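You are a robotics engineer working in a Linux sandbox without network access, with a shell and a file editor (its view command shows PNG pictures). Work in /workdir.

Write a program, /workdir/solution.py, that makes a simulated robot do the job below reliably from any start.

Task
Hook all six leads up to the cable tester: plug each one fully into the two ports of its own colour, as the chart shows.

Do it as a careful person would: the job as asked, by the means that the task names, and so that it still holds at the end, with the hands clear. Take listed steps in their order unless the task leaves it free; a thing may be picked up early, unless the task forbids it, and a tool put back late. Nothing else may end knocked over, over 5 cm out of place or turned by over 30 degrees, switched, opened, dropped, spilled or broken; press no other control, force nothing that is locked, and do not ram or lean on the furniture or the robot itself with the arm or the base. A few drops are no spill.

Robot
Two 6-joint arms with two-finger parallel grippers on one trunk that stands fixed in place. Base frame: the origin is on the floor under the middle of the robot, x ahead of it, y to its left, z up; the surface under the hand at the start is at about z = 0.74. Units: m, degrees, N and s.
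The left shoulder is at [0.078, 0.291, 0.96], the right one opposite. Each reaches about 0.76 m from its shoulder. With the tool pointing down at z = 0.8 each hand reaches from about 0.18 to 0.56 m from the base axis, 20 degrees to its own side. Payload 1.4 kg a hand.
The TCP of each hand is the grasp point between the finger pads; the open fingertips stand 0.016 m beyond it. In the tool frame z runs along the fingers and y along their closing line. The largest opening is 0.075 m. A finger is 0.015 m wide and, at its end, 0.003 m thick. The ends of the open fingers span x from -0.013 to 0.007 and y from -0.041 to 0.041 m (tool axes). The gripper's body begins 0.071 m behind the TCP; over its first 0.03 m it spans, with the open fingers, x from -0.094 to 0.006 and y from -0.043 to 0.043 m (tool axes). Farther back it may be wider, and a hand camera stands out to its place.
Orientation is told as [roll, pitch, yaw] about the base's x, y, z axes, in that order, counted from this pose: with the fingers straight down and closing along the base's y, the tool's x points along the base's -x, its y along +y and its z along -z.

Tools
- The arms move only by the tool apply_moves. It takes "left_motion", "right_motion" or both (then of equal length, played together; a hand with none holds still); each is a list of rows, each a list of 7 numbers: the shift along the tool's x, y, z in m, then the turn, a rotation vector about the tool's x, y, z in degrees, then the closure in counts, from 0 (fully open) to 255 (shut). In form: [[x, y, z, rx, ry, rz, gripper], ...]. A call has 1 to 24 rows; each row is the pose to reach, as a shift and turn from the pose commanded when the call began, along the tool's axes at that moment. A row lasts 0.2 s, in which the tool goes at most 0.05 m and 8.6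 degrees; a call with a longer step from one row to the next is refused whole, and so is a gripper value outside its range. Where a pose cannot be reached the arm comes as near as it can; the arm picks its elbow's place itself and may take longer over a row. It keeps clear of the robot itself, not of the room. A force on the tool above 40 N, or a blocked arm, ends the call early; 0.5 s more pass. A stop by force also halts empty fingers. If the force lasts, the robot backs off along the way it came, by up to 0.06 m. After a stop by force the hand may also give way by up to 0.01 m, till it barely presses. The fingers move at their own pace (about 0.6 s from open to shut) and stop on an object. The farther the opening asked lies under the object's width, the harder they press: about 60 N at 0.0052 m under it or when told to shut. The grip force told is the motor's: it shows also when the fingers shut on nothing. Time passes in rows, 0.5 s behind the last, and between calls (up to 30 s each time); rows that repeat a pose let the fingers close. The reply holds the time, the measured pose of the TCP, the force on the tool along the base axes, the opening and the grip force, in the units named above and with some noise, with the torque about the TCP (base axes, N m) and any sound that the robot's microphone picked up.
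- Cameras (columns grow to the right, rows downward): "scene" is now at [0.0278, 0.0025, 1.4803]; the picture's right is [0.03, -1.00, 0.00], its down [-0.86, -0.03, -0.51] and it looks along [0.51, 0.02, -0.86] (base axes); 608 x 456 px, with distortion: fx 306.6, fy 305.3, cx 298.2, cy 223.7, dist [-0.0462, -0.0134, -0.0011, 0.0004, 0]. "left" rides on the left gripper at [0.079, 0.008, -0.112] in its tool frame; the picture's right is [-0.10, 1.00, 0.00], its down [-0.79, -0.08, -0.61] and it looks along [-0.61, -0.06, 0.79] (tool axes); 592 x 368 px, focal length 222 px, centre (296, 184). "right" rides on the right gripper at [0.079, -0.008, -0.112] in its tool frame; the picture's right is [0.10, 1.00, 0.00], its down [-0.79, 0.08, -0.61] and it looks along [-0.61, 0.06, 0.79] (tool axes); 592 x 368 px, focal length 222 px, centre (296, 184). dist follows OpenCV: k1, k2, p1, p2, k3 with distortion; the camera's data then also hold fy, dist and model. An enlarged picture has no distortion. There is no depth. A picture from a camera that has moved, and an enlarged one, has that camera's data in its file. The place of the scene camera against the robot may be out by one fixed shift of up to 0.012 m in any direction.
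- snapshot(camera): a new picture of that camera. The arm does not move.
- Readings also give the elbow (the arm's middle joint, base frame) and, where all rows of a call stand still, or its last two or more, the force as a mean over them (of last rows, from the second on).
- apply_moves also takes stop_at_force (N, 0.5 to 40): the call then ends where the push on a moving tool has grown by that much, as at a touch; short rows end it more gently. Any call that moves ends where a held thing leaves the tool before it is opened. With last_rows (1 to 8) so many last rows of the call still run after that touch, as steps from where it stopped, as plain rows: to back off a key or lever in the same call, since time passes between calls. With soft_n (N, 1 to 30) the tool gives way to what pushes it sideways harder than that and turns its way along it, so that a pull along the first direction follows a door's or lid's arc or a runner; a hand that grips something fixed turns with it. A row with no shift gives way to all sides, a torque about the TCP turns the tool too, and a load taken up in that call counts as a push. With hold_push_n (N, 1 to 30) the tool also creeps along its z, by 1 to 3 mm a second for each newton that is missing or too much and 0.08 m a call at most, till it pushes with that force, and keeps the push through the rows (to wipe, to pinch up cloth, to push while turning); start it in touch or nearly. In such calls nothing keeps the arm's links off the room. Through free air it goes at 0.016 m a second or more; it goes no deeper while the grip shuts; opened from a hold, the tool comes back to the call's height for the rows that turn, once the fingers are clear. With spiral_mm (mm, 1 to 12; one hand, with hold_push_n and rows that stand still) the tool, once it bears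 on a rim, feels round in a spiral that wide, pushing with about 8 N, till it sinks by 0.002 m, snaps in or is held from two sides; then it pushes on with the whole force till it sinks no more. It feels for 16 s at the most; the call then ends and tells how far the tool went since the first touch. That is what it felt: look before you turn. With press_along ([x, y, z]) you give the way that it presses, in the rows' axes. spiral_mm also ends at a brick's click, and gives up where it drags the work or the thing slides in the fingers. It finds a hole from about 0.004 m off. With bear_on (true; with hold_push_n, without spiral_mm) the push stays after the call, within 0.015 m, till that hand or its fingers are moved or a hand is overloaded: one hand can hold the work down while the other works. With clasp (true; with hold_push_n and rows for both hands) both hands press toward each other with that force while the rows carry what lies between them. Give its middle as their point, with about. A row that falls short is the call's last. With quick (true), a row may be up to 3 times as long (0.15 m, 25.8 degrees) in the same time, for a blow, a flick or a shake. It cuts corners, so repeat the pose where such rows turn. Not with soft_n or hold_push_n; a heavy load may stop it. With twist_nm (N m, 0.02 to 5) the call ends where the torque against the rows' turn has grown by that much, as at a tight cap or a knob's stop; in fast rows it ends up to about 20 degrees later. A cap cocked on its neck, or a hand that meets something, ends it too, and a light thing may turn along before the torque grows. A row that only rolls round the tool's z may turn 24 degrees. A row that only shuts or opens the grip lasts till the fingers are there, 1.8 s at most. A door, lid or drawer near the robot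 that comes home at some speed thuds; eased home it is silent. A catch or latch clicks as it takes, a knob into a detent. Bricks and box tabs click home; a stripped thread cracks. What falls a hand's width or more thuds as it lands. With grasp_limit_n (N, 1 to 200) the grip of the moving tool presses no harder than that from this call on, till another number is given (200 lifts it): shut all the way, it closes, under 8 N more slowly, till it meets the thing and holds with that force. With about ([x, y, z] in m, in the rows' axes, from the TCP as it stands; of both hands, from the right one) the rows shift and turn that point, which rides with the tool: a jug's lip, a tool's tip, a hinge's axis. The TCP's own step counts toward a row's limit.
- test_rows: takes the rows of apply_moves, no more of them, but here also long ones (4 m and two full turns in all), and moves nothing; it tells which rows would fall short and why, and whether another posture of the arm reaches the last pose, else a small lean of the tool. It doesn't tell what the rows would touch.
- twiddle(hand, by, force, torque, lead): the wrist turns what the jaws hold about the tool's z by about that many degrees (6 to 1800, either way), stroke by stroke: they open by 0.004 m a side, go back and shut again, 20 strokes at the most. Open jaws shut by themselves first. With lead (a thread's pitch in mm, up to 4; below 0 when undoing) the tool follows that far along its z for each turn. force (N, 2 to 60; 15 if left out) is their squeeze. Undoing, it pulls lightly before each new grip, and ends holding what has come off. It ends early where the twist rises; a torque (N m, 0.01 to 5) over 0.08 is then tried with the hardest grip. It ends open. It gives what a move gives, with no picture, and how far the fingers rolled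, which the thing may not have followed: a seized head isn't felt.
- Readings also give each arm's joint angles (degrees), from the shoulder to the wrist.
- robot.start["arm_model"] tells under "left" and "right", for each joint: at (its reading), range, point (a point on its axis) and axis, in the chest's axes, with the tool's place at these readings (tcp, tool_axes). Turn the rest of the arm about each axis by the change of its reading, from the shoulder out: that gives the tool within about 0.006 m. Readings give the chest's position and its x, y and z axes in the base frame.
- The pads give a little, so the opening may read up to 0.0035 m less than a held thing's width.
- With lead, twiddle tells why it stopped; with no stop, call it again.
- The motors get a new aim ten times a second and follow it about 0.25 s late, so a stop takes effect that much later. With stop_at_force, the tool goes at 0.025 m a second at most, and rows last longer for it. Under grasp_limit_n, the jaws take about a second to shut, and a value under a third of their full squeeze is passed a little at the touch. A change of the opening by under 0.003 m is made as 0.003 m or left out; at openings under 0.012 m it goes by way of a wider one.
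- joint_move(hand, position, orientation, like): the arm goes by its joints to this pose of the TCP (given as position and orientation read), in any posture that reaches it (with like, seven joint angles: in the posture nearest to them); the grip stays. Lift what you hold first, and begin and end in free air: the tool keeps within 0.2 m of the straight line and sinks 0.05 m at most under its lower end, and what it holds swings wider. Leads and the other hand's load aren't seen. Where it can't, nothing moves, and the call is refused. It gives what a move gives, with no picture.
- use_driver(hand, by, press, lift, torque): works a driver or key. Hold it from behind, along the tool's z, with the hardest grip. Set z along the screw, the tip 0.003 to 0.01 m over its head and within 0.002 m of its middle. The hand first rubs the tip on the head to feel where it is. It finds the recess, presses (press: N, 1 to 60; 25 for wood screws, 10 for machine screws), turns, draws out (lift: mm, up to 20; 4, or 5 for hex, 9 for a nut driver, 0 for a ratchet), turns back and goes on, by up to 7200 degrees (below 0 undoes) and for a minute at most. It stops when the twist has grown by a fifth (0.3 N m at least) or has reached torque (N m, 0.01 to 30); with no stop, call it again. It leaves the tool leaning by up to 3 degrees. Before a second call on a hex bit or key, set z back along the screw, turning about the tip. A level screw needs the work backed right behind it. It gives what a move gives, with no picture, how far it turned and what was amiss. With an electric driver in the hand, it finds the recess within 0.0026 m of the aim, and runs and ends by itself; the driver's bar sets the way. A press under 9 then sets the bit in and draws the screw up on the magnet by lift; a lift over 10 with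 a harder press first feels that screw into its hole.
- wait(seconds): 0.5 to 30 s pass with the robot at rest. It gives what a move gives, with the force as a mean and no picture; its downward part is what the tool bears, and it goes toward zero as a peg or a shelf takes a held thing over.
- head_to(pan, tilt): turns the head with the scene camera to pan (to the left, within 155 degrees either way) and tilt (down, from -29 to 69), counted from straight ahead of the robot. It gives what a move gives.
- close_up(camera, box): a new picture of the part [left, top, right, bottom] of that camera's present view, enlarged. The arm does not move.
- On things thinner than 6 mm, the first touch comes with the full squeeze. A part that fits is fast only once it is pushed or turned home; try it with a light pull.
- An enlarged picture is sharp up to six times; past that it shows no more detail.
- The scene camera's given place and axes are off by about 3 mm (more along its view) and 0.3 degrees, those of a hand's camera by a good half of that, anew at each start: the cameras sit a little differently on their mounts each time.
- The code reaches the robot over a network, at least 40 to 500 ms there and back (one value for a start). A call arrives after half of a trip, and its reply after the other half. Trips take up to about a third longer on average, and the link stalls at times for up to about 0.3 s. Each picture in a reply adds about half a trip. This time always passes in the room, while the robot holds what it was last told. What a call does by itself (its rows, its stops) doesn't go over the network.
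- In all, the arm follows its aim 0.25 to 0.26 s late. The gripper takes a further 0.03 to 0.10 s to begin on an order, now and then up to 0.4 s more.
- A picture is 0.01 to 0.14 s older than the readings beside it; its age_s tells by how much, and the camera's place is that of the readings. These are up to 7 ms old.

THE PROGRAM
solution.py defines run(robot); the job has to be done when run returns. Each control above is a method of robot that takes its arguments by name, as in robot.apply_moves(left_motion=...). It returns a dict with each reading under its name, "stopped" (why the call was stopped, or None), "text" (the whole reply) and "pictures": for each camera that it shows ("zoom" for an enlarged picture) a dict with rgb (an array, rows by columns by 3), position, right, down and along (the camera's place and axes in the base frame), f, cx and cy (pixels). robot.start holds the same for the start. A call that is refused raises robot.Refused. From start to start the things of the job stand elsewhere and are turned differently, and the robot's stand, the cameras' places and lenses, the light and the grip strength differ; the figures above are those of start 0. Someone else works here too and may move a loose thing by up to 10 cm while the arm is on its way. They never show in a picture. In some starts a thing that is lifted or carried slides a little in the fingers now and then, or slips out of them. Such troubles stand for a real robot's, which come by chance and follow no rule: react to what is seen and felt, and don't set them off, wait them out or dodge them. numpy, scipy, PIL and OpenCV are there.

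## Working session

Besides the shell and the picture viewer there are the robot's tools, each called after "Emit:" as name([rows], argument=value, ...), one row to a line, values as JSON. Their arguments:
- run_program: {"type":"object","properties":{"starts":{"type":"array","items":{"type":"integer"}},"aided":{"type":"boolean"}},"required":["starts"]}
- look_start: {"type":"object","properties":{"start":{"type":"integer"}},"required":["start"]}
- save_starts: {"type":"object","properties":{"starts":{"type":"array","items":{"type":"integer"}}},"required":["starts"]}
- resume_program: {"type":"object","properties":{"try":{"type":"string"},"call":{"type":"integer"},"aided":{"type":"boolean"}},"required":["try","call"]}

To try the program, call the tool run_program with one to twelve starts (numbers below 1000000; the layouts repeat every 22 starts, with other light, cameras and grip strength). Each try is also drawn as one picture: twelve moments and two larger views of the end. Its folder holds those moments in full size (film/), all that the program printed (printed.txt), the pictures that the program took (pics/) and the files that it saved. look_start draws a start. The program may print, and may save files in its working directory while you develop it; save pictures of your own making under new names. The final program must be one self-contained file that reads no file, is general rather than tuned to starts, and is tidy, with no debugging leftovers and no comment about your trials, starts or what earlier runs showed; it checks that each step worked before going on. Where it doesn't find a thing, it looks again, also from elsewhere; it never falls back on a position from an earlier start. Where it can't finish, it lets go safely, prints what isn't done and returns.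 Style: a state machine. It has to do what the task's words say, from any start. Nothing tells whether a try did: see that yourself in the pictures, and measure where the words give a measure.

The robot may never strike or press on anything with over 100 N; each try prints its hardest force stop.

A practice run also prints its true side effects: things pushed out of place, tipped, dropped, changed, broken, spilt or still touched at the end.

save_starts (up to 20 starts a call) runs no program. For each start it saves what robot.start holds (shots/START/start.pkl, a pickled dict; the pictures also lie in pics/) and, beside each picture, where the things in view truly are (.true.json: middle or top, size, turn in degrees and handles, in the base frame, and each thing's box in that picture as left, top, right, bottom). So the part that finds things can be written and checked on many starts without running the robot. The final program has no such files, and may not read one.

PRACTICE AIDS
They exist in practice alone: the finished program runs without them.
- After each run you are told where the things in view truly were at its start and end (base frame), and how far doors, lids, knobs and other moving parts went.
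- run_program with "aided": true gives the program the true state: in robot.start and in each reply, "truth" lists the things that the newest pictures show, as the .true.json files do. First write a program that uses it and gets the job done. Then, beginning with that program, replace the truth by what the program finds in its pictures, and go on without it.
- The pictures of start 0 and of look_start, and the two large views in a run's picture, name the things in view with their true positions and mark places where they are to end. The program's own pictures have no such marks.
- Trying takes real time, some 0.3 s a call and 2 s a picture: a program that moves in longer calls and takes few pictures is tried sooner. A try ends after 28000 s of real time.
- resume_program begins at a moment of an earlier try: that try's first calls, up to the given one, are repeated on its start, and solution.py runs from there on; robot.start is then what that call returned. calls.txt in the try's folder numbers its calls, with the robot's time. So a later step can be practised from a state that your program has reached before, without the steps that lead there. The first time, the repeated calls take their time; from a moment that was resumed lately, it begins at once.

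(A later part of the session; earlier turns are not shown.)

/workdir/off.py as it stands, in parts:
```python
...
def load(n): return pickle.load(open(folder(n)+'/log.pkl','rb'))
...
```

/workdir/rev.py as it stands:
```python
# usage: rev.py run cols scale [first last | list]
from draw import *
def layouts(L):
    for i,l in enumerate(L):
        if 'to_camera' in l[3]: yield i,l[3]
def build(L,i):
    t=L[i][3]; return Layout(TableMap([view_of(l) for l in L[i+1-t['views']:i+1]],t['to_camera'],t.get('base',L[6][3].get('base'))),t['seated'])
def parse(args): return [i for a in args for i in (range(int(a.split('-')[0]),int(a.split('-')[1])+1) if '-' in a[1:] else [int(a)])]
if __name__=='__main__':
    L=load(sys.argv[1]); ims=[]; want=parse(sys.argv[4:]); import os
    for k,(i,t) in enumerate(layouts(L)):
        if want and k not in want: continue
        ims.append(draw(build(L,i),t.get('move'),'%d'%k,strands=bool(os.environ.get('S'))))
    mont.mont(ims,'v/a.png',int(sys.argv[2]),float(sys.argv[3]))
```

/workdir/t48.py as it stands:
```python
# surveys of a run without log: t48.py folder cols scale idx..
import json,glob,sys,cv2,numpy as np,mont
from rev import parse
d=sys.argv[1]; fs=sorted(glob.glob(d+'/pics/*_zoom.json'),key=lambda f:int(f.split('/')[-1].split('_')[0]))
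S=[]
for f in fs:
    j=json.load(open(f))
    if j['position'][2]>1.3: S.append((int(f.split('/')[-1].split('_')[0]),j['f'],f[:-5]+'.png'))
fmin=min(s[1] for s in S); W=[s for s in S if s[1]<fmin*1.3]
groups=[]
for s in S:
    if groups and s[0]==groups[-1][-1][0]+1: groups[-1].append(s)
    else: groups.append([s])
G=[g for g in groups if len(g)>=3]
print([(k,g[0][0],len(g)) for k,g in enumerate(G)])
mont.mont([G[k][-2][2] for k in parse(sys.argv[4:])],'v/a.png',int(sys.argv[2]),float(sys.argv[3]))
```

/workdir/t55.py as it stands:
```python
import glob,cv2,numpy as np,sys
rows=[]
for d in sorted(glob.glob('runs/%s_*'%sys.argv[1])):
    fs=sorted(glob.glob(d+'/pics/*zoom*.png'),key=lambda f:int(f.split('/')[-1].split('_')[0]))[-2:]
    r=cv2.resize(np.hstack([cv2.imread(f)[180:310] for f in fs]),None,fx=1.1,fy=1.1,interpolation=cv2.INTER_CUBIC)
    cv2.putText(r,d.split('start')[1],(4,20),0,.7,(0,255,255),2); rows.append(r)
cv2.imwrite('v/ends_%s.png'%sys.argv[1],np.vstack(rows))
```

View /workdir/v/ends_040.png

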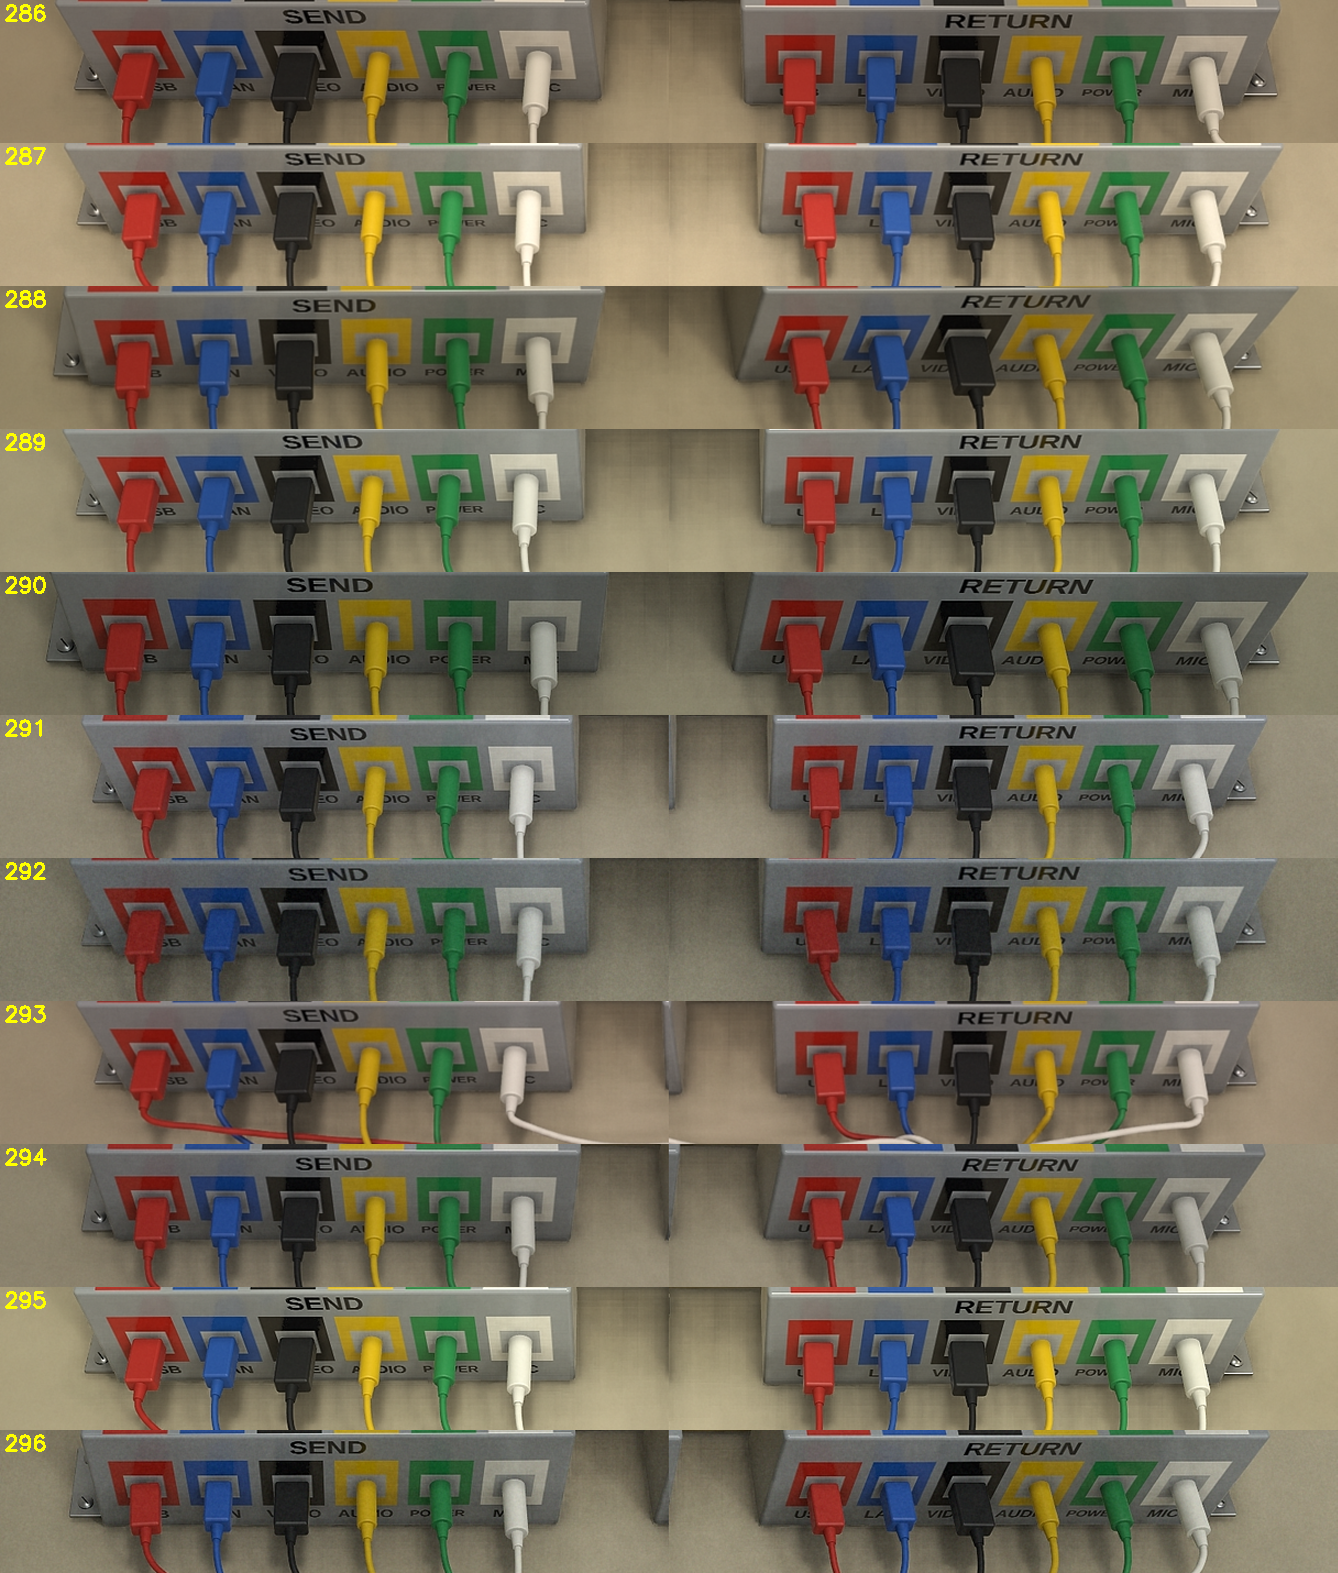

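View /workdir/runs/040_start293/film.png

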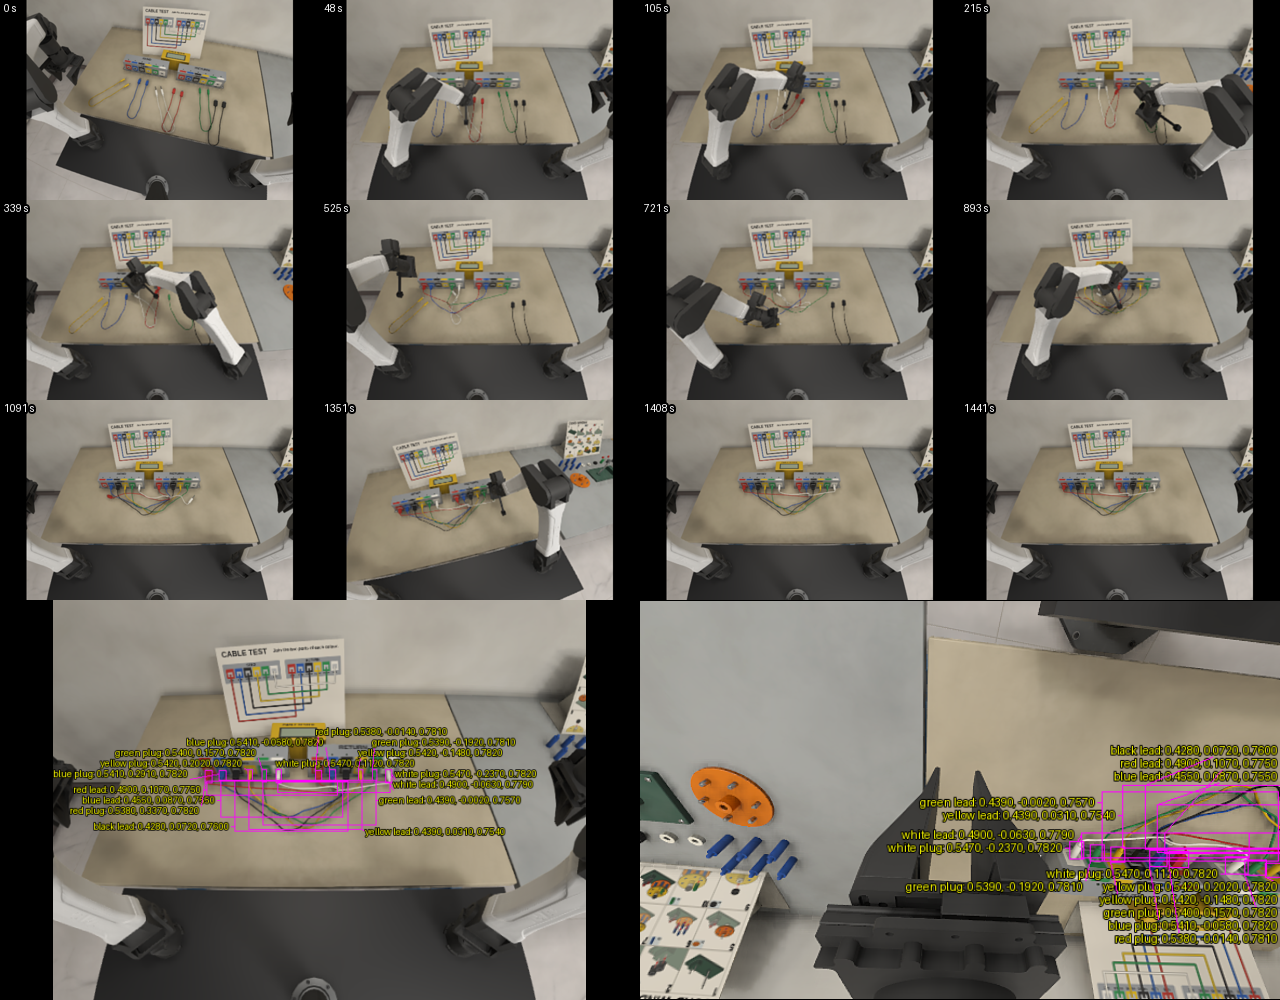

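Emit:
run_program(starts=[297,298,299,300,301,302,303,304,305,306,307])

```text
start 297: the program ran to its end; ended at 775 s after 563 calls; force stops 0; side effects: none; picture: runs/041_start297/film.png
truly, at the start (base frame, m): white lead middle [0.336, 0.065, 0.742]; white plug middle [0.495, 0.057, 0.747], turned -102.0 degrees; white plug middle [0.484, 0.006, 0.747], turned -102.0 degrees; yellow lead middle [0.291, 0.333, 0.743]; yellow plug middle [0.439, 0.324, 0.746], turned -105.0 degrees; yellow plug middle [0.426, 0.276, 0.747], turned -105.0 degrees; green lead middle [0.29, -0.193, 0.742]; green plug middle [0.43, -0.154, 0.746], turned -84.0 degrees; green plug middle [0.435, -0.205, 0.746], turned -84.0 degrees; blue lead middle [0.325, 0.292, 0.744]; blue plug middle [0.468, 0.224, 0.747], turned -124.0 degrees; blue plug middle [0.416, 0.194, 0.747], turned -114.0 degrees; red lead middle [0.366, -0.081, 0.742]; red plug middle [0.512, -0.067, 0.746], turned -95.0 degrees; red plug middle [0.508, -0.119, 0.746], turned -95.0 degrees; black lead middle [0.392, -0.428, 0.742]
truly, at the end (base frame, m): white lead middle [0.448, -0.082, 0.76]; white plug middle [0.547, 0.062, 0.782], turned -90.0 degrees; white plug middle [0.547, -0.288, 0.782], turned -90.0 degrees; yellow lead middle [0.433, -0.012, 0.763]; yellow plug middle [0.542, 0.152, 0.782], turned -90.0 degrees; yellow plug middle [0.542, -0.197, 0.782], turned -91.0 degrees; green lead middle [0.433, -0.067, 0.758]; green plug middle [0.539, 0.107, 0.782], turned -89.0 degrees; green plug middle [0.539, -0.242, 0.782], turned -91.0 degrees; blue lead middle [0.434, 0.068, 0.758]; blue plug middle [0.542, 0.242, 0.782], turned -90.0 degrees; blue plug middle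 [0.541, -0.107, 0.782], turned -91.0 degrees; red lead middle [0.446, 0.082, 0.761]; red plug middle [0.538, 0.287, 0.782], turned -89.0 degrees; red plug middle [0.538, -0.063, 0.782], turned -90.0 degrees; black lead middle [0.427, 0.018, 0.762]
All six leads are hooked up.

start 298: the program ran to its end; ended at 741 s after 545 calls; force stops 0; side effects: none; picture: runs/041_start298/film.png
truly, at the start (base frame, m): white lead middle [0.319, -0.032, 0.746]; white plug middle [0.454, 0.067, 0.747], turned -60.0 degrees; white plug middle [0.462, 0.01, 0.747], turned -62.0 degrees; yellow lead middle [0.357, 0.208, 0.742]; yellow plug middle [0.467, 0.306, 0.746], turned -62.0 degrees; yellow plug middle [0.495, 0.261, 0.746], turned -60.0 degrees; green lead middle [0.327, -0.083, 0.745]; green plug middle [0.463, -0.134, 0.746], turned -118.0 degrees; green plug middle [0.438, -0.178, 0.746], turned -120.0 degrees; blue lead middle [0.315, 0.24, 0.744]; blue plug middle [0.458, 0.211, 0.747], turned -105.0 degrees; blue plug middle [0.444, 0.167, 0.748], turned -114.0 degrees; red lead middle [0.359, -0.057, 0.744]; red plug middle [0.504, -0.031, 0.746], turned -87.0 degrees; red plug middle [0.502, -0.083, 0.746], turned -90.0 degrees; black lead middle [0.336, -0.289, 0.742]
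truly, at the end (base frame, m): white lead middle [0.444, -0.08, 0.762]; white plug middle [0.547, 0.062, 0.782], turned -91.0 degrees; white plug middle [0.547, -0.288, 0.782], turned -90.0 degrees; yellow lead middle [0.433, -0.025, 0.763]; yellow plug middle [0.542, 0.152, 0.782], turned -90.0 degrees; yellow plug middle [0.542, -0.198, 0.782], turned -90.0 degrees; green lead middle [0.435, -0.073, 0.758]; green plug middle [0.54, 0.107, 0.782], turned -90.0 degrees; green plug middle [0.54, -0.243, 0.782], turned -90.0 degrees; blue lead middle [0.435, 0.071, 0.758]; blue plug middle [0.542, 0.242, 0.782], turned -90.0 degrees; blue plug middle [0.541, -0.107, 0.782], turned -91.0 degrees; red lead middle [0.452, 0.082, 0.763]; red plug middle [0.538, 0.287, 0.782], turned -89.0 degrees; red plug middle [0.538, -0.063, 0.782], turned -90.0 degrees; black lead middle [0.428, 0.022, 0.763]
All six leads are hooked up.

start 299: the program ran to its end; ended at 712 s after 537 calls; force stops 0; side effects: none; picture: runs/041_start299/film.png
truly, at the start (base frame, m): white lead middle [0.32, -0.1, 0.744]; white plug middle [0.475, -0.075, 0.747], turned -84.0 degrees; white plug middle [0.477, -0.117, 0.747], turned -91.0 degrees; yellow lead middle [0.362, 0.268, 0.742]; yellow plug middle [0.496, 0.205, 0.746], turned -125.0 degrees; yellow plug middle [0.466, 0.163, 0.746], turned -125.0 degrees; green lead middle [0.313, -0.327, 0.743]; green plug middle [0.45, -0.292, 0.746], turned -86.0 degrees; green plug middle [0.461, -0.339, 0.746], turned -93.0 degrees; blue lead middle [0.358, -0.023, 0.742]; blue plug middle [0.495, 0.031, 0.747], turned -78.0 degrees; blue plug middle [0.505, -0.019, 0.747], turned -78.0 degrees; red lead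 middle [0.321, -0.136, 0.743]; red plug middle [0.457, -0.177, 0.746], turned -114.0 degrees; red plug middle [0.447, -0.215, 0.746], turned -111.0 degrees; black lead middle [0.273, -0.379, 0.743]
truly, at the end (base frame, m): white lead middle [0.426, -0.253, 0.758]; white plug middle [0.547, -0.088, 0.782], turned -90.0 degrees; white plug middle [0.547, -0.438, 0.782], turned -90.0 degrees; yellow lead middle [0.432, -0.171, 0.762]; yellow plug middle [0.542, 0.002, 0.782], turned -90.0 degrees; yellow plug middle [0.542, -0.348, 0.782], turned -90.0 degrees; green lead middle [0.432, -0.213, 0.76]; green plug middle [0.54, -0.043, 0.782], turned -90.0 degrees; green plug middle [0.54, -0.393, 0.782], turned -90.0 degrees; blue lead middle [0.433, -0.081, 0.761]; blue plug middle [0.541, 0.092, 0.782], turned -90.0 degrees; blue plug middle [0.541, -0.257, 0.782], turned -90.0 degrees; red lead middle [0.43, -0.038, 0.757]; red plug middle [0.539, 0.137, 0.782], turned -90.0 degrees; red plug middle [0.538, -0.212, 0.781], turned -91.0 degrees; black lead middle [0.427, -0.128, 0.761]
All six leads are hooked up.

start 300: the program ran to its end; ended at 828 s after 557 calls; force stops 0; side effects: none; picture: runs/041_start300/film.png
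truly, at the start (base frame, m): white lead middle [0.335, 0.111, 0.743]; white plug middle [0.488, 0.128, 0.747], turned -86.0 degrees; white plug middle [0.495, 0.077, 0.747], turned -95.0 degrees; yellow lead middle [0.344, 0.332, 0.742]; yellow plug middle [0.479, 0.392, 0.746], turned -76.0 degrees; yellow plug middle [0.492, 0.341, 0.746], turned -76.0 degrees; green lead middle [0.282, -0.151, 0.742]; green plug middle [0.411, -0.082, 0.746], turned -72.0 degrees; green plug middle [0.426, -0.131, 0.746], turned -72.0 degrees; blue lead middle [0.355, 0.171, 0.743]; blue plug middle [0.495, 0.225, 0.747], turned -80.0 degrees; blue plug middle [0.499, 0.173, 0.747], turned -76.0 degrees; red lead middle [0.336, -0.042, 0.742]; red plug middle [0.474, -0.01, 0.746], turned -78.0 degrees; red plug middle [0.484, -0.061, 0.746], turned -78.0 degrees; black lead middle [0.307, -0.323, 0.742]
truly, at the end (base frame, m): white lead middle [0.446, -0.031, 0.762]; white plug middle [0.547, 0.112, 0.782], turned -90.0 degrees; white plug middle [0.546, -0.237, 0.782], turned -91.0 degrees; yellow lead middle [0.433, 0.025, 0.763]; yellow plug middle [0.542, 0.202, 0.782], turned -89.0 degrees; yellow plug middle [0.542, -0.148, 0.782], turned -90.0 degrees; green lead middle [0.433, -0.018, 0.758]; green plug middle [0.54, 0.157, 0.782], turned -90.0 degrees; green plug middle [0.54, -0.193, 0.782], turned -90.0 degrees; blue lead middle [0.433, 0.116, 0.759]; blue plug middle [0.541, 0.292, 0.782], turned -89.0 degrees; blue plug middle [0.541, -0.057, 0.782], turned -91.0 degrees; red lead middle [0.452, 0.133, 0.763]; red plug middle [0.539, 0.337, 0.782], turned -89.0 degrees; red plug middle [0.538, -0.013, 0.782], turned -90.0 degrees; black lead middle [0.428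, 0.073, 0.762]
All six leads are hooked up.

start 301: the program ran to its end; ended at 731 s after 574 calls; force stops 0; side effects: none; picture: runs/041_start301/film.png
truly, at the start (base frame, m): white lead middle [0.362, -0.083, 0.742]; white plug middle [0.516, -0.04, 0.747], turned -82.0 degrees; white plug middle [0.519, -0.091, 0.747], turned -83.0 degrees; yellow lead middle [0.274, 0.14, 0.742]; yellow plug middle [0.413, 0.192, 0.746], turned -80.0 degrees; yellow plug middle [0.422, 0.14, 0.746], turned -80.0 degrees; green lead middle [0.321, -0.225, 0.743]; green plug middle [0.467, -0.225, 0.746], turned -98.0 degrees; green plug middle [0.457, -0.277, 0.746], turned -104.0 degrees; blue lead middle [0.279, 0.003, 0.742]; blue plug middle [0.41, 0.07, 0.747], turned -73.0 degrees; blue plug middle [0.425, 0.02, 0.747], turned -73.0 degrees; red lead middle [0.36, -0.164, 0.743]; red plug middle [0.505, -0.136, 0.746], turned -92.0 degrees; red plug middle [0.502, -0.188, 0.746], turned -91.0 degrees; black lead middle [0.299, -0.341, 0.742]
truly, at the end (base frame, m): white lead middle [0.429, -0.202, 0.759]; white plug middle [0.547, -0.038, 0.782], turned -90.0 degrees; white plug middle [0.547, -0.388, 0.782], turned -90.0 degrees; yellow lead middle [0.433, -0.116, 0.762]; yellow plug middle [0.542, 0.052, 0.782], turned -90.0 degrees; yellow plug middle [0.542, -0.297, 0.782], turned -91.0 degrees; green lead middle [0.433, -0.173, 0.759]; green plug middle [0.54, 0.007, 0.782], turned -89.0 degrees; green plug middle [0.54, -0.343, 0.782], turned -90.0 degrees; blue lead middle [0.434, -0.028, 0.76]; blue plug middle [0.542, 0.142, 0.782], turned -90.0 degrees; blue plug middle [0.541, -0.207, 0.782], turned -90.0 degrees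; red lead middle [0.433, -0.003, 0.759]; red plug middle [0.538, 0.186, 0.782], turned -88.0 degrees; red plug middle [0.538, -0.163, 0.782], turned -90.0 degrees; black lead middle [0.427, -0.085, 0.763]
All six leads are hooked up.

start 302: the program ran to its end; ended at 1425 s after 970 calls; force stops 2, the hardest at 40 N; side effects: none; picture: runs/041_start302/film.png
truly, at the start (base frame, m): white lead middle [0.305, 0.084, 0.742]; white plug middle [0.464, 0.077, 0.747], turned -102.0 degrees; white plug middle [0.453, 0.026, 0.747], turned -102.0 degrees; yellow lead middle [0.293, 0.327, 0.742]; yellow plug middle [0.44, 0.315, 0.746], turned -105.0 degrees; yellow plug middle [0.427, 0.264, 0.746], turned -105.0 degrees; green lead middle [0.323, -0.083, 0.744]; green plug middle [0.451, -0.15, 0.746], turned -125.0 degrees; green plug middle [0.421, -0.191, 0.746], turned -130.0 degrees; blue lead middle [0.345, 0.237, 0.742]; blue plug middle [0.491, 0.221, 0.747], turned -106.0 degrees; blue plug middle [0.476, 0.171, 0.747], turned -106.0 degrees; red lead middle [0.317, -0.095, 0.744]; red plug middle [0.458, -0.05, 0.746], turned -84.0 degrees; red plug middle [0.461, -0.1, 0.747], turned -87.0 degrees; black lead middle [0.33, -0.256, 0.742]
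truly, at the end (base frame, m): white lead middle [0.431, -0.11, 0.76]; white plug middle [0.547, 0.062, 0.782], turned -90.0 degrees; white plug middle [0.547, -0.288, 0.782], turned -90.0 degrees; yellow lead middle [0.459, -0.02, 0.766]; yellow plug middle [0.542, 0.152, 0.782], turned -89.0 degrees; yellow plug middle [0.542, -0.198, 0.782], turned 90.0 degrees; green lead middle [0.435, -0.058, 0.757]; green plug middle [0.54, 0.107, 0.782], turned -90.0 degrees; green plug middle [0.54, -0.243, 0.782], turned -90.0 degrees; blue lead middle [0.448, 0.059, 0.762]; blue plug middle [0.541, 0.242, 0.782], turned -89.0 degrees; blue plug middle [0.541, -0.107, 0.782], turned -91.0 degrees; red lead middle [0.432, 0.117, 0.757]; red plug middle [0.539, 0.287, 0.782], turned -90.0 degrees; red plug middle [0.538, -0.062, 0.782], turned -91.0 degrees; black lead middle [0.427, 0.022, 0.763]
All six leads are hooked up.

start 303: the program ran to its end; ended at 920 s after 550 calls; force stops 0; side effects: none; picture: runs/041_start303/film.png
truly, at the start (base frame, m): white lead middle [0.349, 0.147, 0.742]; white plug middle [0.489, 0.073, 0.747], turned -128.0 degrees; white plug middle [0.458, 0.032, 0.747], turned -128.0 degrees; yellow lead middle [0.352, 0.414, 0.742]; yellow plug middle [0.497, 0.38, 0.746], turned -113.0 degrees; yellow plug middle [0.476, 0.332, 0.746], turned -113.0 degrees; green lead middle [0.337, -0.143, 0.742]; green plug middle [0.477, -0.151, 0.746], turned -97.0 degrees; green plug middle [0.477, -0.198, 0.746], turned -104.0 degrees; blue lead middle [0.364, 0.256, 0.742]; blue plug middle [0.506, 0.214, 0.747], turned -117.0 degrees; blue plug middle [0.482, 0.168, 0.747], turned -117.0 degrees; red lead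 middle [0.321, -0.087, 0.744]; red plug middle [0.46, -0.04, 0.746], turned -82.0 degrees; red plug middle [0.468, -0.092, 0.746], turned -82.0 degrees; black lead middle [0.366, -0.324, 0.742]
truly, at the end (base frame, m): white lead middle [0.429, -0.102, 0.758]; white plug middle [0.547, 0.062, 0.782], turned -90.0 degrees; white plug middle [0.547, -0.288, 0.782], turned -90.0 degrees; yellow lead middle [0.433, -0.015, 0.763]; yellow plug middle [0.542, 0.152, 0.782], turned -90.0 degrees; yellow plug middle [0.542, -0.198, 0.782], turned -90.0 degrees; green lead middle [0.434, -0.07, 0.759]; green plug middle [0.54, 0.107, 0.782], turned -89.0 degrees; green plug middle [0.539, -0.242, 0.782], turned -91.0 degrees; blue lead middle [0.434, 0.071, 0.759]; blue plug middle [0.542, 0.242, 0.782], turned -90.0 degrees; blue plug middle [0.541, -0.107, 0.782], turned -91.0 degrees; red lead middle [0.438, 0.086, 0.761]; red plug middle [0.538, 0.287, 0.781], turned -90.0 degrees; red plug middle [0.538, -0.062, 0.781], turned -91.0 degrees; black lead middle [0.427, 0.015, 0.763]
All six leads are hooked up.

start 304: the program ran to its end; ended at 603 s after 505 calls; force stops 0; side effects: none; picture: runs/041_start304/film.png
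truly, at the start (base frame, m): white lead middle [0.326, 0.017, 0.742]; white plug middle [0.487, 0.056, 0.747], turned -82.0 degrees; white plug middle [0.478, 0.002, 0.747], turned -87.0 degrees; yellow lead middle [0.313, 0.326, 0.742]; yellow plug middle [0.46, 0.314, 0.746], turned -105.0 degrees; yellow plug middle [0.447, 0.264, 0.746], turned -105.0 degrees; green lead middle [0.352, -0.174, 0.742]; green plug middle [0.493, -0.138, 0.746], turned -86.0 degrees; green plug middle [0.497, -0.19, 0.746], turned -86.0 degrees; blue lead middle [0.362, 0.16, 0.742]; blue plug middle [0.505, 0.196, 0.747], turned -86.0 degrees; blue plug middle [0.509, 0.145, 0.747], turned -86.0 degrees; red lead middle [0.356, -0.062, 0.742]; red plug middle [0.497, -0.041, 0.746], turned -81.0 degrees; red plug middle [0.502, -0.092, 0.746], turned -95.0 degrees; black lead middle [0.337, -0.335, 0.742]
truly, at the end (base frame, m): white lead middle [0.437, -0.09, 0.761]; white plug middle [0.547, 0.062, 0.782], turned -90.0 degrees; white plug middle [0.547, -0.288, 0.782], turned -90.0 degrees; yellow lead middle [0.433, -0.015, 0.764]; yellow plug middle [0.542, 0.152, 0.782], turned -90.0 degrees; yellow plug middle [0.542, -0.197, 0.782], turned -91.0 degrees; green lead middle [0.432, -0.07, 0.76]; green plug middle [0.54, 0.107, 0.782], turned -89.0 degrees; green plug middle [0.54, -0.243, 0.782], turned -90.0 degrees; blue lead middle [0.433, 0.068, 0.759]; blue plug middle [0.542, 0.242, 0.782], turned -90.0 degrees; blue plug middle [0.541, -0.107, 0.782], turned -91.0 degrees; red lead middle [0.436, 0.085, 0.761]; red plug middle [0.538, 0.286, 0.782], turned -86.0 degrees; red plug middle [0.538, -0.062, 0.781], turned -91.0 degrees; black lead middle [0.427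, 0.014, 0.764]
All six leads are hooked up.

start 305: the program ran to its end; ended at 592 s after 472 calls; force stops 0; side effects: none; picture: runs/041_start305/film.png
truly, at the start (base frame, m): white lead middle [0.351, -0.024, 0.742]; white plug middle [0.479, 0.07, 0.747], turned -63.0 degrees; white plug middle [0.502, 0.023, 0.747], turned -63.0 degrees; yellow lead middle [0.282, 0.309, 0.742]; yellow plug middle [0.43, 0.31, 0.746], turned -100.0 degrees; yellow plug middle [0.421, 0.259, 0.746], turned -100.0 degrees; green lead middle [0.347, -0.173, 0.742]; green plug middle [0.496, -0.188, 0.746], turned -102.0 degrees; green plug middle [0.474, -0.236, 0.746], turned -104.0 degrees; blue lead middle [0.322, 0.137, 0.742]; blue plug middle [0.456, 0.199, 0.747], turned -75.0 degrees; blue plug middle [0.469, 0.149, 0.747], turned -75.0 degrees; red lead middle [0.371, -0.172, 0.745]; red plug middle [0.475, -0.066, 0.746], turned -52.0 degrees; red plug middle [0.494, -0.1, 0.746], turned -53.0 degrees; black lead middle [0.383, -0.408, 0.742]
truly, at the end (base frame, m): white lead middle [0.431, -0.102, 0.757]; white plug middle [0.547, 0.062, 0.782], turned -90.0 degrees; white plug middle [0.547, -0.288, 0.782], turned -90.0 degrees; yellow lead middle [0.433, -0.015, 0.764]; yellow plug middle [0.542, 0.152, 0.782], turned -90.0 degrees; yellow plug middle [0.542, -0.198, 0.782], turned -90.0 degrees; green lead middle [0.432, -0.071, 0.763]; green plug middle [0.54, 0.107, 0.783], turned -90.0 degrees; green plug middle [0.54, -0.243, 0.782], turned -90.0 degrees; blue lead middle [0.433, 0.068, 0.76]; blue plug middle [0.541, 0.242, 0.782], turned -89.0 degrees; blue plug middle [0.541, -0.107, 0.782], turned -90.0 degrees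; red lead middle [0.433, 0.095, 0.76]; red plug middle [0.538, 0.287, 0.782], turned -88.0 degrees; red plug middle [0.538, -0.063, 0.782], turned -90.0 degrees; black lead middle [0.427, 0.015, 0.764]
All six leads are hooked up.

start 306: the program ran to its end; ended at 995 s after 640 calls; force stops 1, the hardest at 50 N; side effects: none; picture: runs/041_start306/film.png
truly, at the start (base frame, m): white lead middle [0.304, 0.056, 0.742]; white plug middle [0.458, 0.094, 0.747], turned -86.0 degrees; white plug middle [0.462, 0.042, 0.747], turned -86.0 degrees; yellow lead middle [0.352, 0.33, 0.742]; yellow plug middle [0.5, 0.329, 0.746], turned -101.0 degrees; yellow plug middle [0.49, 0.278, 0.746], turned -101.0 degrees; green lead middle [0.353, -0.149, 0.742]; green plug middle [0.497, -0.171, 0.746], turned -109.0 degrees; green plug middle [0.48, -0.22, 0.746], turned -109.0 degrees; blue lead middle [0.312, 0.182, 0.742]; blue plug middle [0.454, 0.221, 0.747], turned -85.0 degrees; blue plug middle [0.458, 0.169, 0.747], turned -85.0 degrees; red lead middle [0.365, -0.068, 0.742]; red plug middle [0.511, -0.055, 0.746], turned -95.0 degrees; red plug middle [0.507, -0.107, 0.746], turned -95.0 degrees; black lead middle [0.311, -0.326, 0.742]
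truly, at the end (base frame, m): white lead middle [0.448, -0.088, 0.762]; white plug middle [0.547, 0.062, 0.782], turned -90.0 degrees; white plug middle [0.547, -0.287, 0.782], turned -91.0 degrees; yellow lead middle [0.431, -0.021, 0.764]; yellow plug middle [0.542, 0.152, 0.782], turned -90.0 degrees; yellow plug middle [0.542, -0.198, 0.782], turned -90.0 degrees; green lead middle [0.434, -0.071, 0.759]; green plug middle [0.54, 0.107, 0.782], turned -89.0 degrees; green plug middle [0.54, -0.243, 0.782], turned -90.0 degrees; blue lead middle [0.433, 0.067, 0.759]; blue plug middle [0.541, 0.242, 0.782], turned -90.0 degrees; blue plug middle [0.541, -0.107, 0.782], turned -91.0 degrees; red lead middle [0.476, 0.062, 0.772]; red plug middle [0.538, 0.287, 0.781], turned -89.0 degrees; red plug middle [0.538, -0.062, 0.781], turned -91.0 degrees; black lead middle [0.427, 0.023, 0.763]
All six leads are hooked up.

start 307: the program ran to its end; ended at 1759 s after 1205 calls; force stops 0; side effects: none; picture: runs/041_start307/film.png
truly, at the start (base frame, m): white lead middle [0.291, -0.111, 0.742]; white plug middle [0.432, -0.037, 0.747], turned -72.0 degrees; white plug middle [0.448, -0.086, 0.747], turned -72.0 degrees; yellow lead middle [0.276, 0.17, 0.742]; yellow plug middle [0.393, 0.261, 0.746], turned -62.0 degrees; yellow plug middle [0.417, 0.215, 0.746], turned -62.0 degrees; green lead middle [0.294, -0.24, 0.743]; green plug middle [0.436, -0.278, 0.746], turned -111.0 degrees; green plug middle [0.41, -0.323, 0.746], turned -112.0 degrees; blue lead middle [0.286, 0.021, 0.742]; blue plug middle [0.412, 0.098, 0.747], turned -69.0 degrees; blue plug middle [0.43, 0.05, 0.747], turned -69.0 degrees; red lead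 middle [0.309, -0.215, 0.744]; red plug middle [0.453, -0.18, 0.746], turned -88.0 degrees; red plug middle [0.453, -0.232, 0.746], turned -88.0 degrees; black lead middle [0.281, -0.353, 0.742]
truly, at the end (base frame, m): white lead middle [0.404, -0.193, 0.762]; white plug middle [0.497, -0.038, 0.782], turned -90.0 degrees; white plug middle [0.497, -0.387, 0.782], turned 87.0 degrees; yellow lead middle [0.382, -0.12, 0.759]; yellow plug middle [0.492, 0.052, 0.782], turned -90.0 degrees; yellow plug middle [0.492, -0.297, 0.782], turned -91.0 degrees; green lead middle [0.403, -0.153, 0.756]; green plug middle [0.489, 0.008, 0.781], turned 89.0 degrees; green plug middle [0.489, -0.342, 0.782], turned 86.0 degrees; blue lead middle [0.399, -0.055, 0.752]; blue plug middle [0.491, 0.142, 0.782], turned -88.0 degrees; blue plug middle [0.491, -0.209, 0.782], turned -88.0 degrees; red lead middle [0.332, 0.118, 0.754]; red plug middle [0.488, 0.186, 0.781], turned -87.0 degrees; red plug middle [0.395, -0.033, 0.75], turned -146.0 degrees; black lead middle [0.39, -0.092, 0.766]
Not fully plugged in: red SEND, red RETURN, black RETURN
```

```bash
cd /workdir && python3 t55.py 041 && ls v/ends_041.png; for d in runs/040_* runs/041_*; do printf "%s:%s " ${d##*start} $(grep -c head_to $d/calls.txt); done
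```

```text
v/ends_041.png
286:2 287:2 288:2 289:2 290:2 291:2 292:2 293:11 294:2 295:5 296:2 297:2 298:2 299:3 300:3 301:2 302:2 303:5 304:3 305:2 306:11 307:7 
```

```bash
cd /workdir && ls runs/041_start307/pics | wc -l && python3 - <<'E'
# keep the head-camera pictures of the interesting tries outside runs/
import glob,json,os,shutil
for s in (302,306,307):
    os.makedirs('keep/%d/pics'%s,exist_ok=True)
    for f in glob.glob('runs/041_start%d/pics/*.json'%s):
        shutil.copy(f,'keep/%d/pics'%s)
        if json.load(open(f))['position'][2]>1.3: shutil.copy(f[:-5]+'.png','keep/%d/pics'%s)
E
python3 t48.py runs/041_start307 5 0.53 0-19 | tr -d ' ()' | cut -c1-700
```

```text
964
[0,26,3,1,69,3,2,93,3,3,131,3,4,167,3,5,188,3,6,221,3,7,254,3,8,292,3,9,306,5,10,326,3,11,344,3,12,362,3,13,399,3,14,415,3,15,431,3,16,447,3,17,463,3,18,479,3,19,562,3,20,599,3,21,615,3,22,635,3,23,666,3,24,701,3,25,719,3,26,739,3,27,770,3,28,805,3,29,821,3,30,837,3,31,844,3,32,864,3,33,879,3,34,894,3,35,912,3,36,929,3,37,947,3,38,964,3,39,981,3,40,999,3,41,1017,3,42,1032,3,43,1048,3,44,1065,3,45,1076,3,46,1095,3,47,1110,3,48,1125,3,49,1144,3,50,1159,3,51,1174,3,52,1189,3,53,1205,3,54,1215,3,55,1225,3,56,1240,3,57,1255,3]
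```

View /workdir/v/a.png

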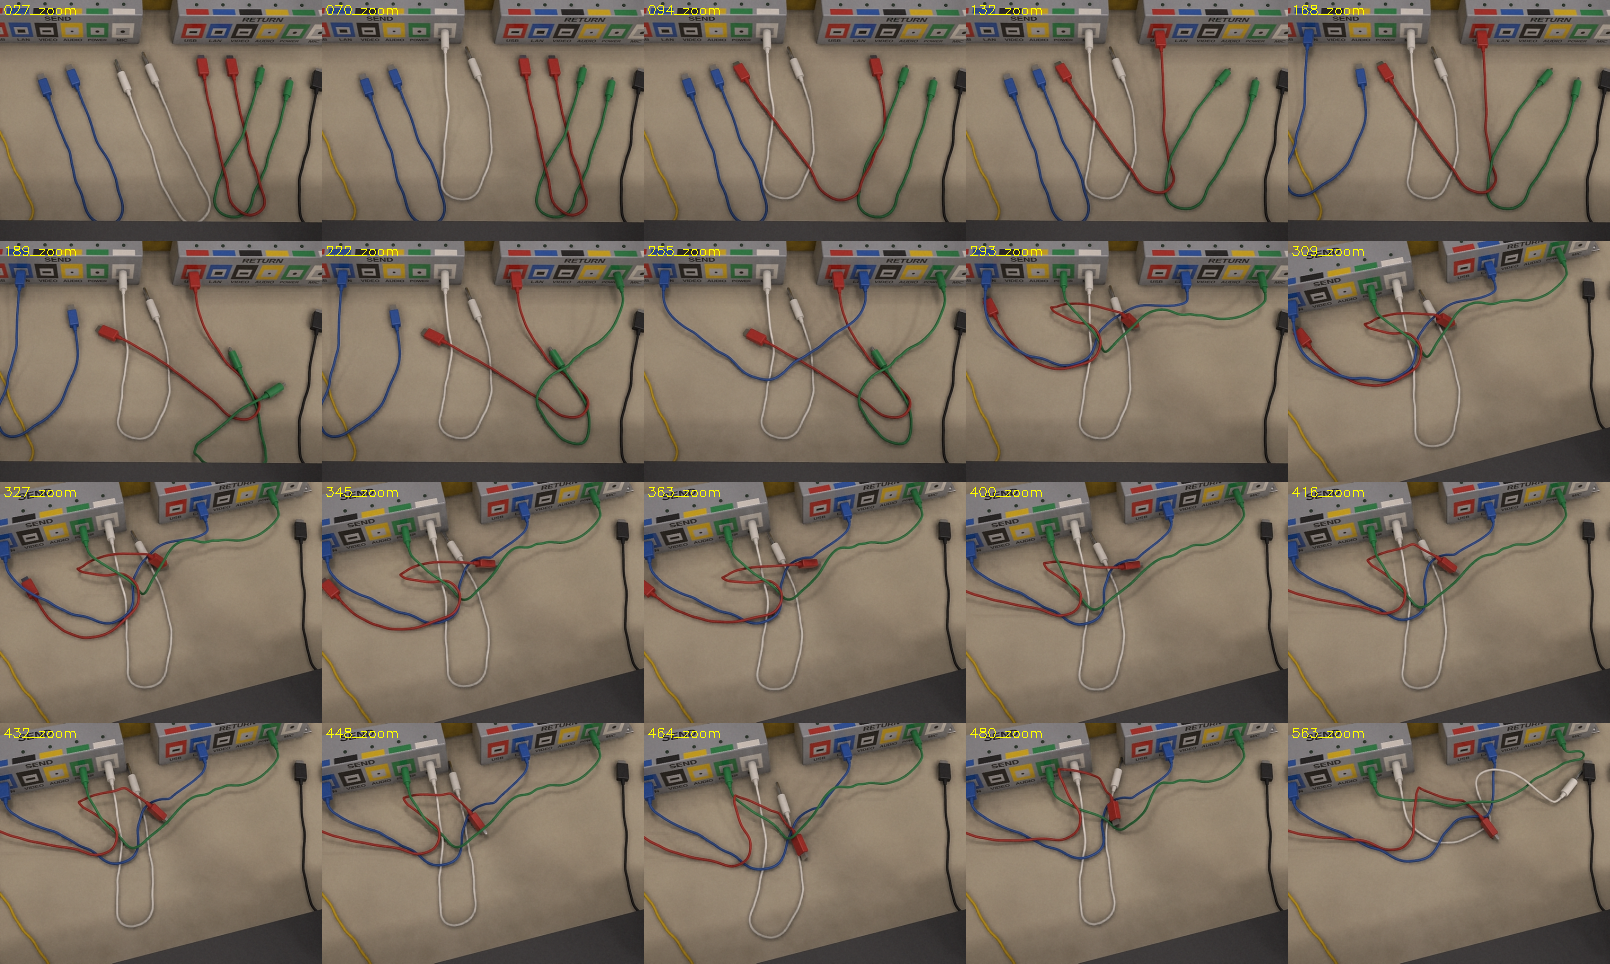

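```bash
cd /workdir && cmp solution.py old/final_040.py && echo same && wc -l solution.py && ls -la v/ends_041.png && python3 -c "
from PIL import Image
print(Image.open('v/ends_041.png').size)"
```

```text
same
1957 solution.py
-rw-r--r-- 1 agent agent 3036574 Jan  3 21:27 v/ends_041.png
(1338, 1573)
```

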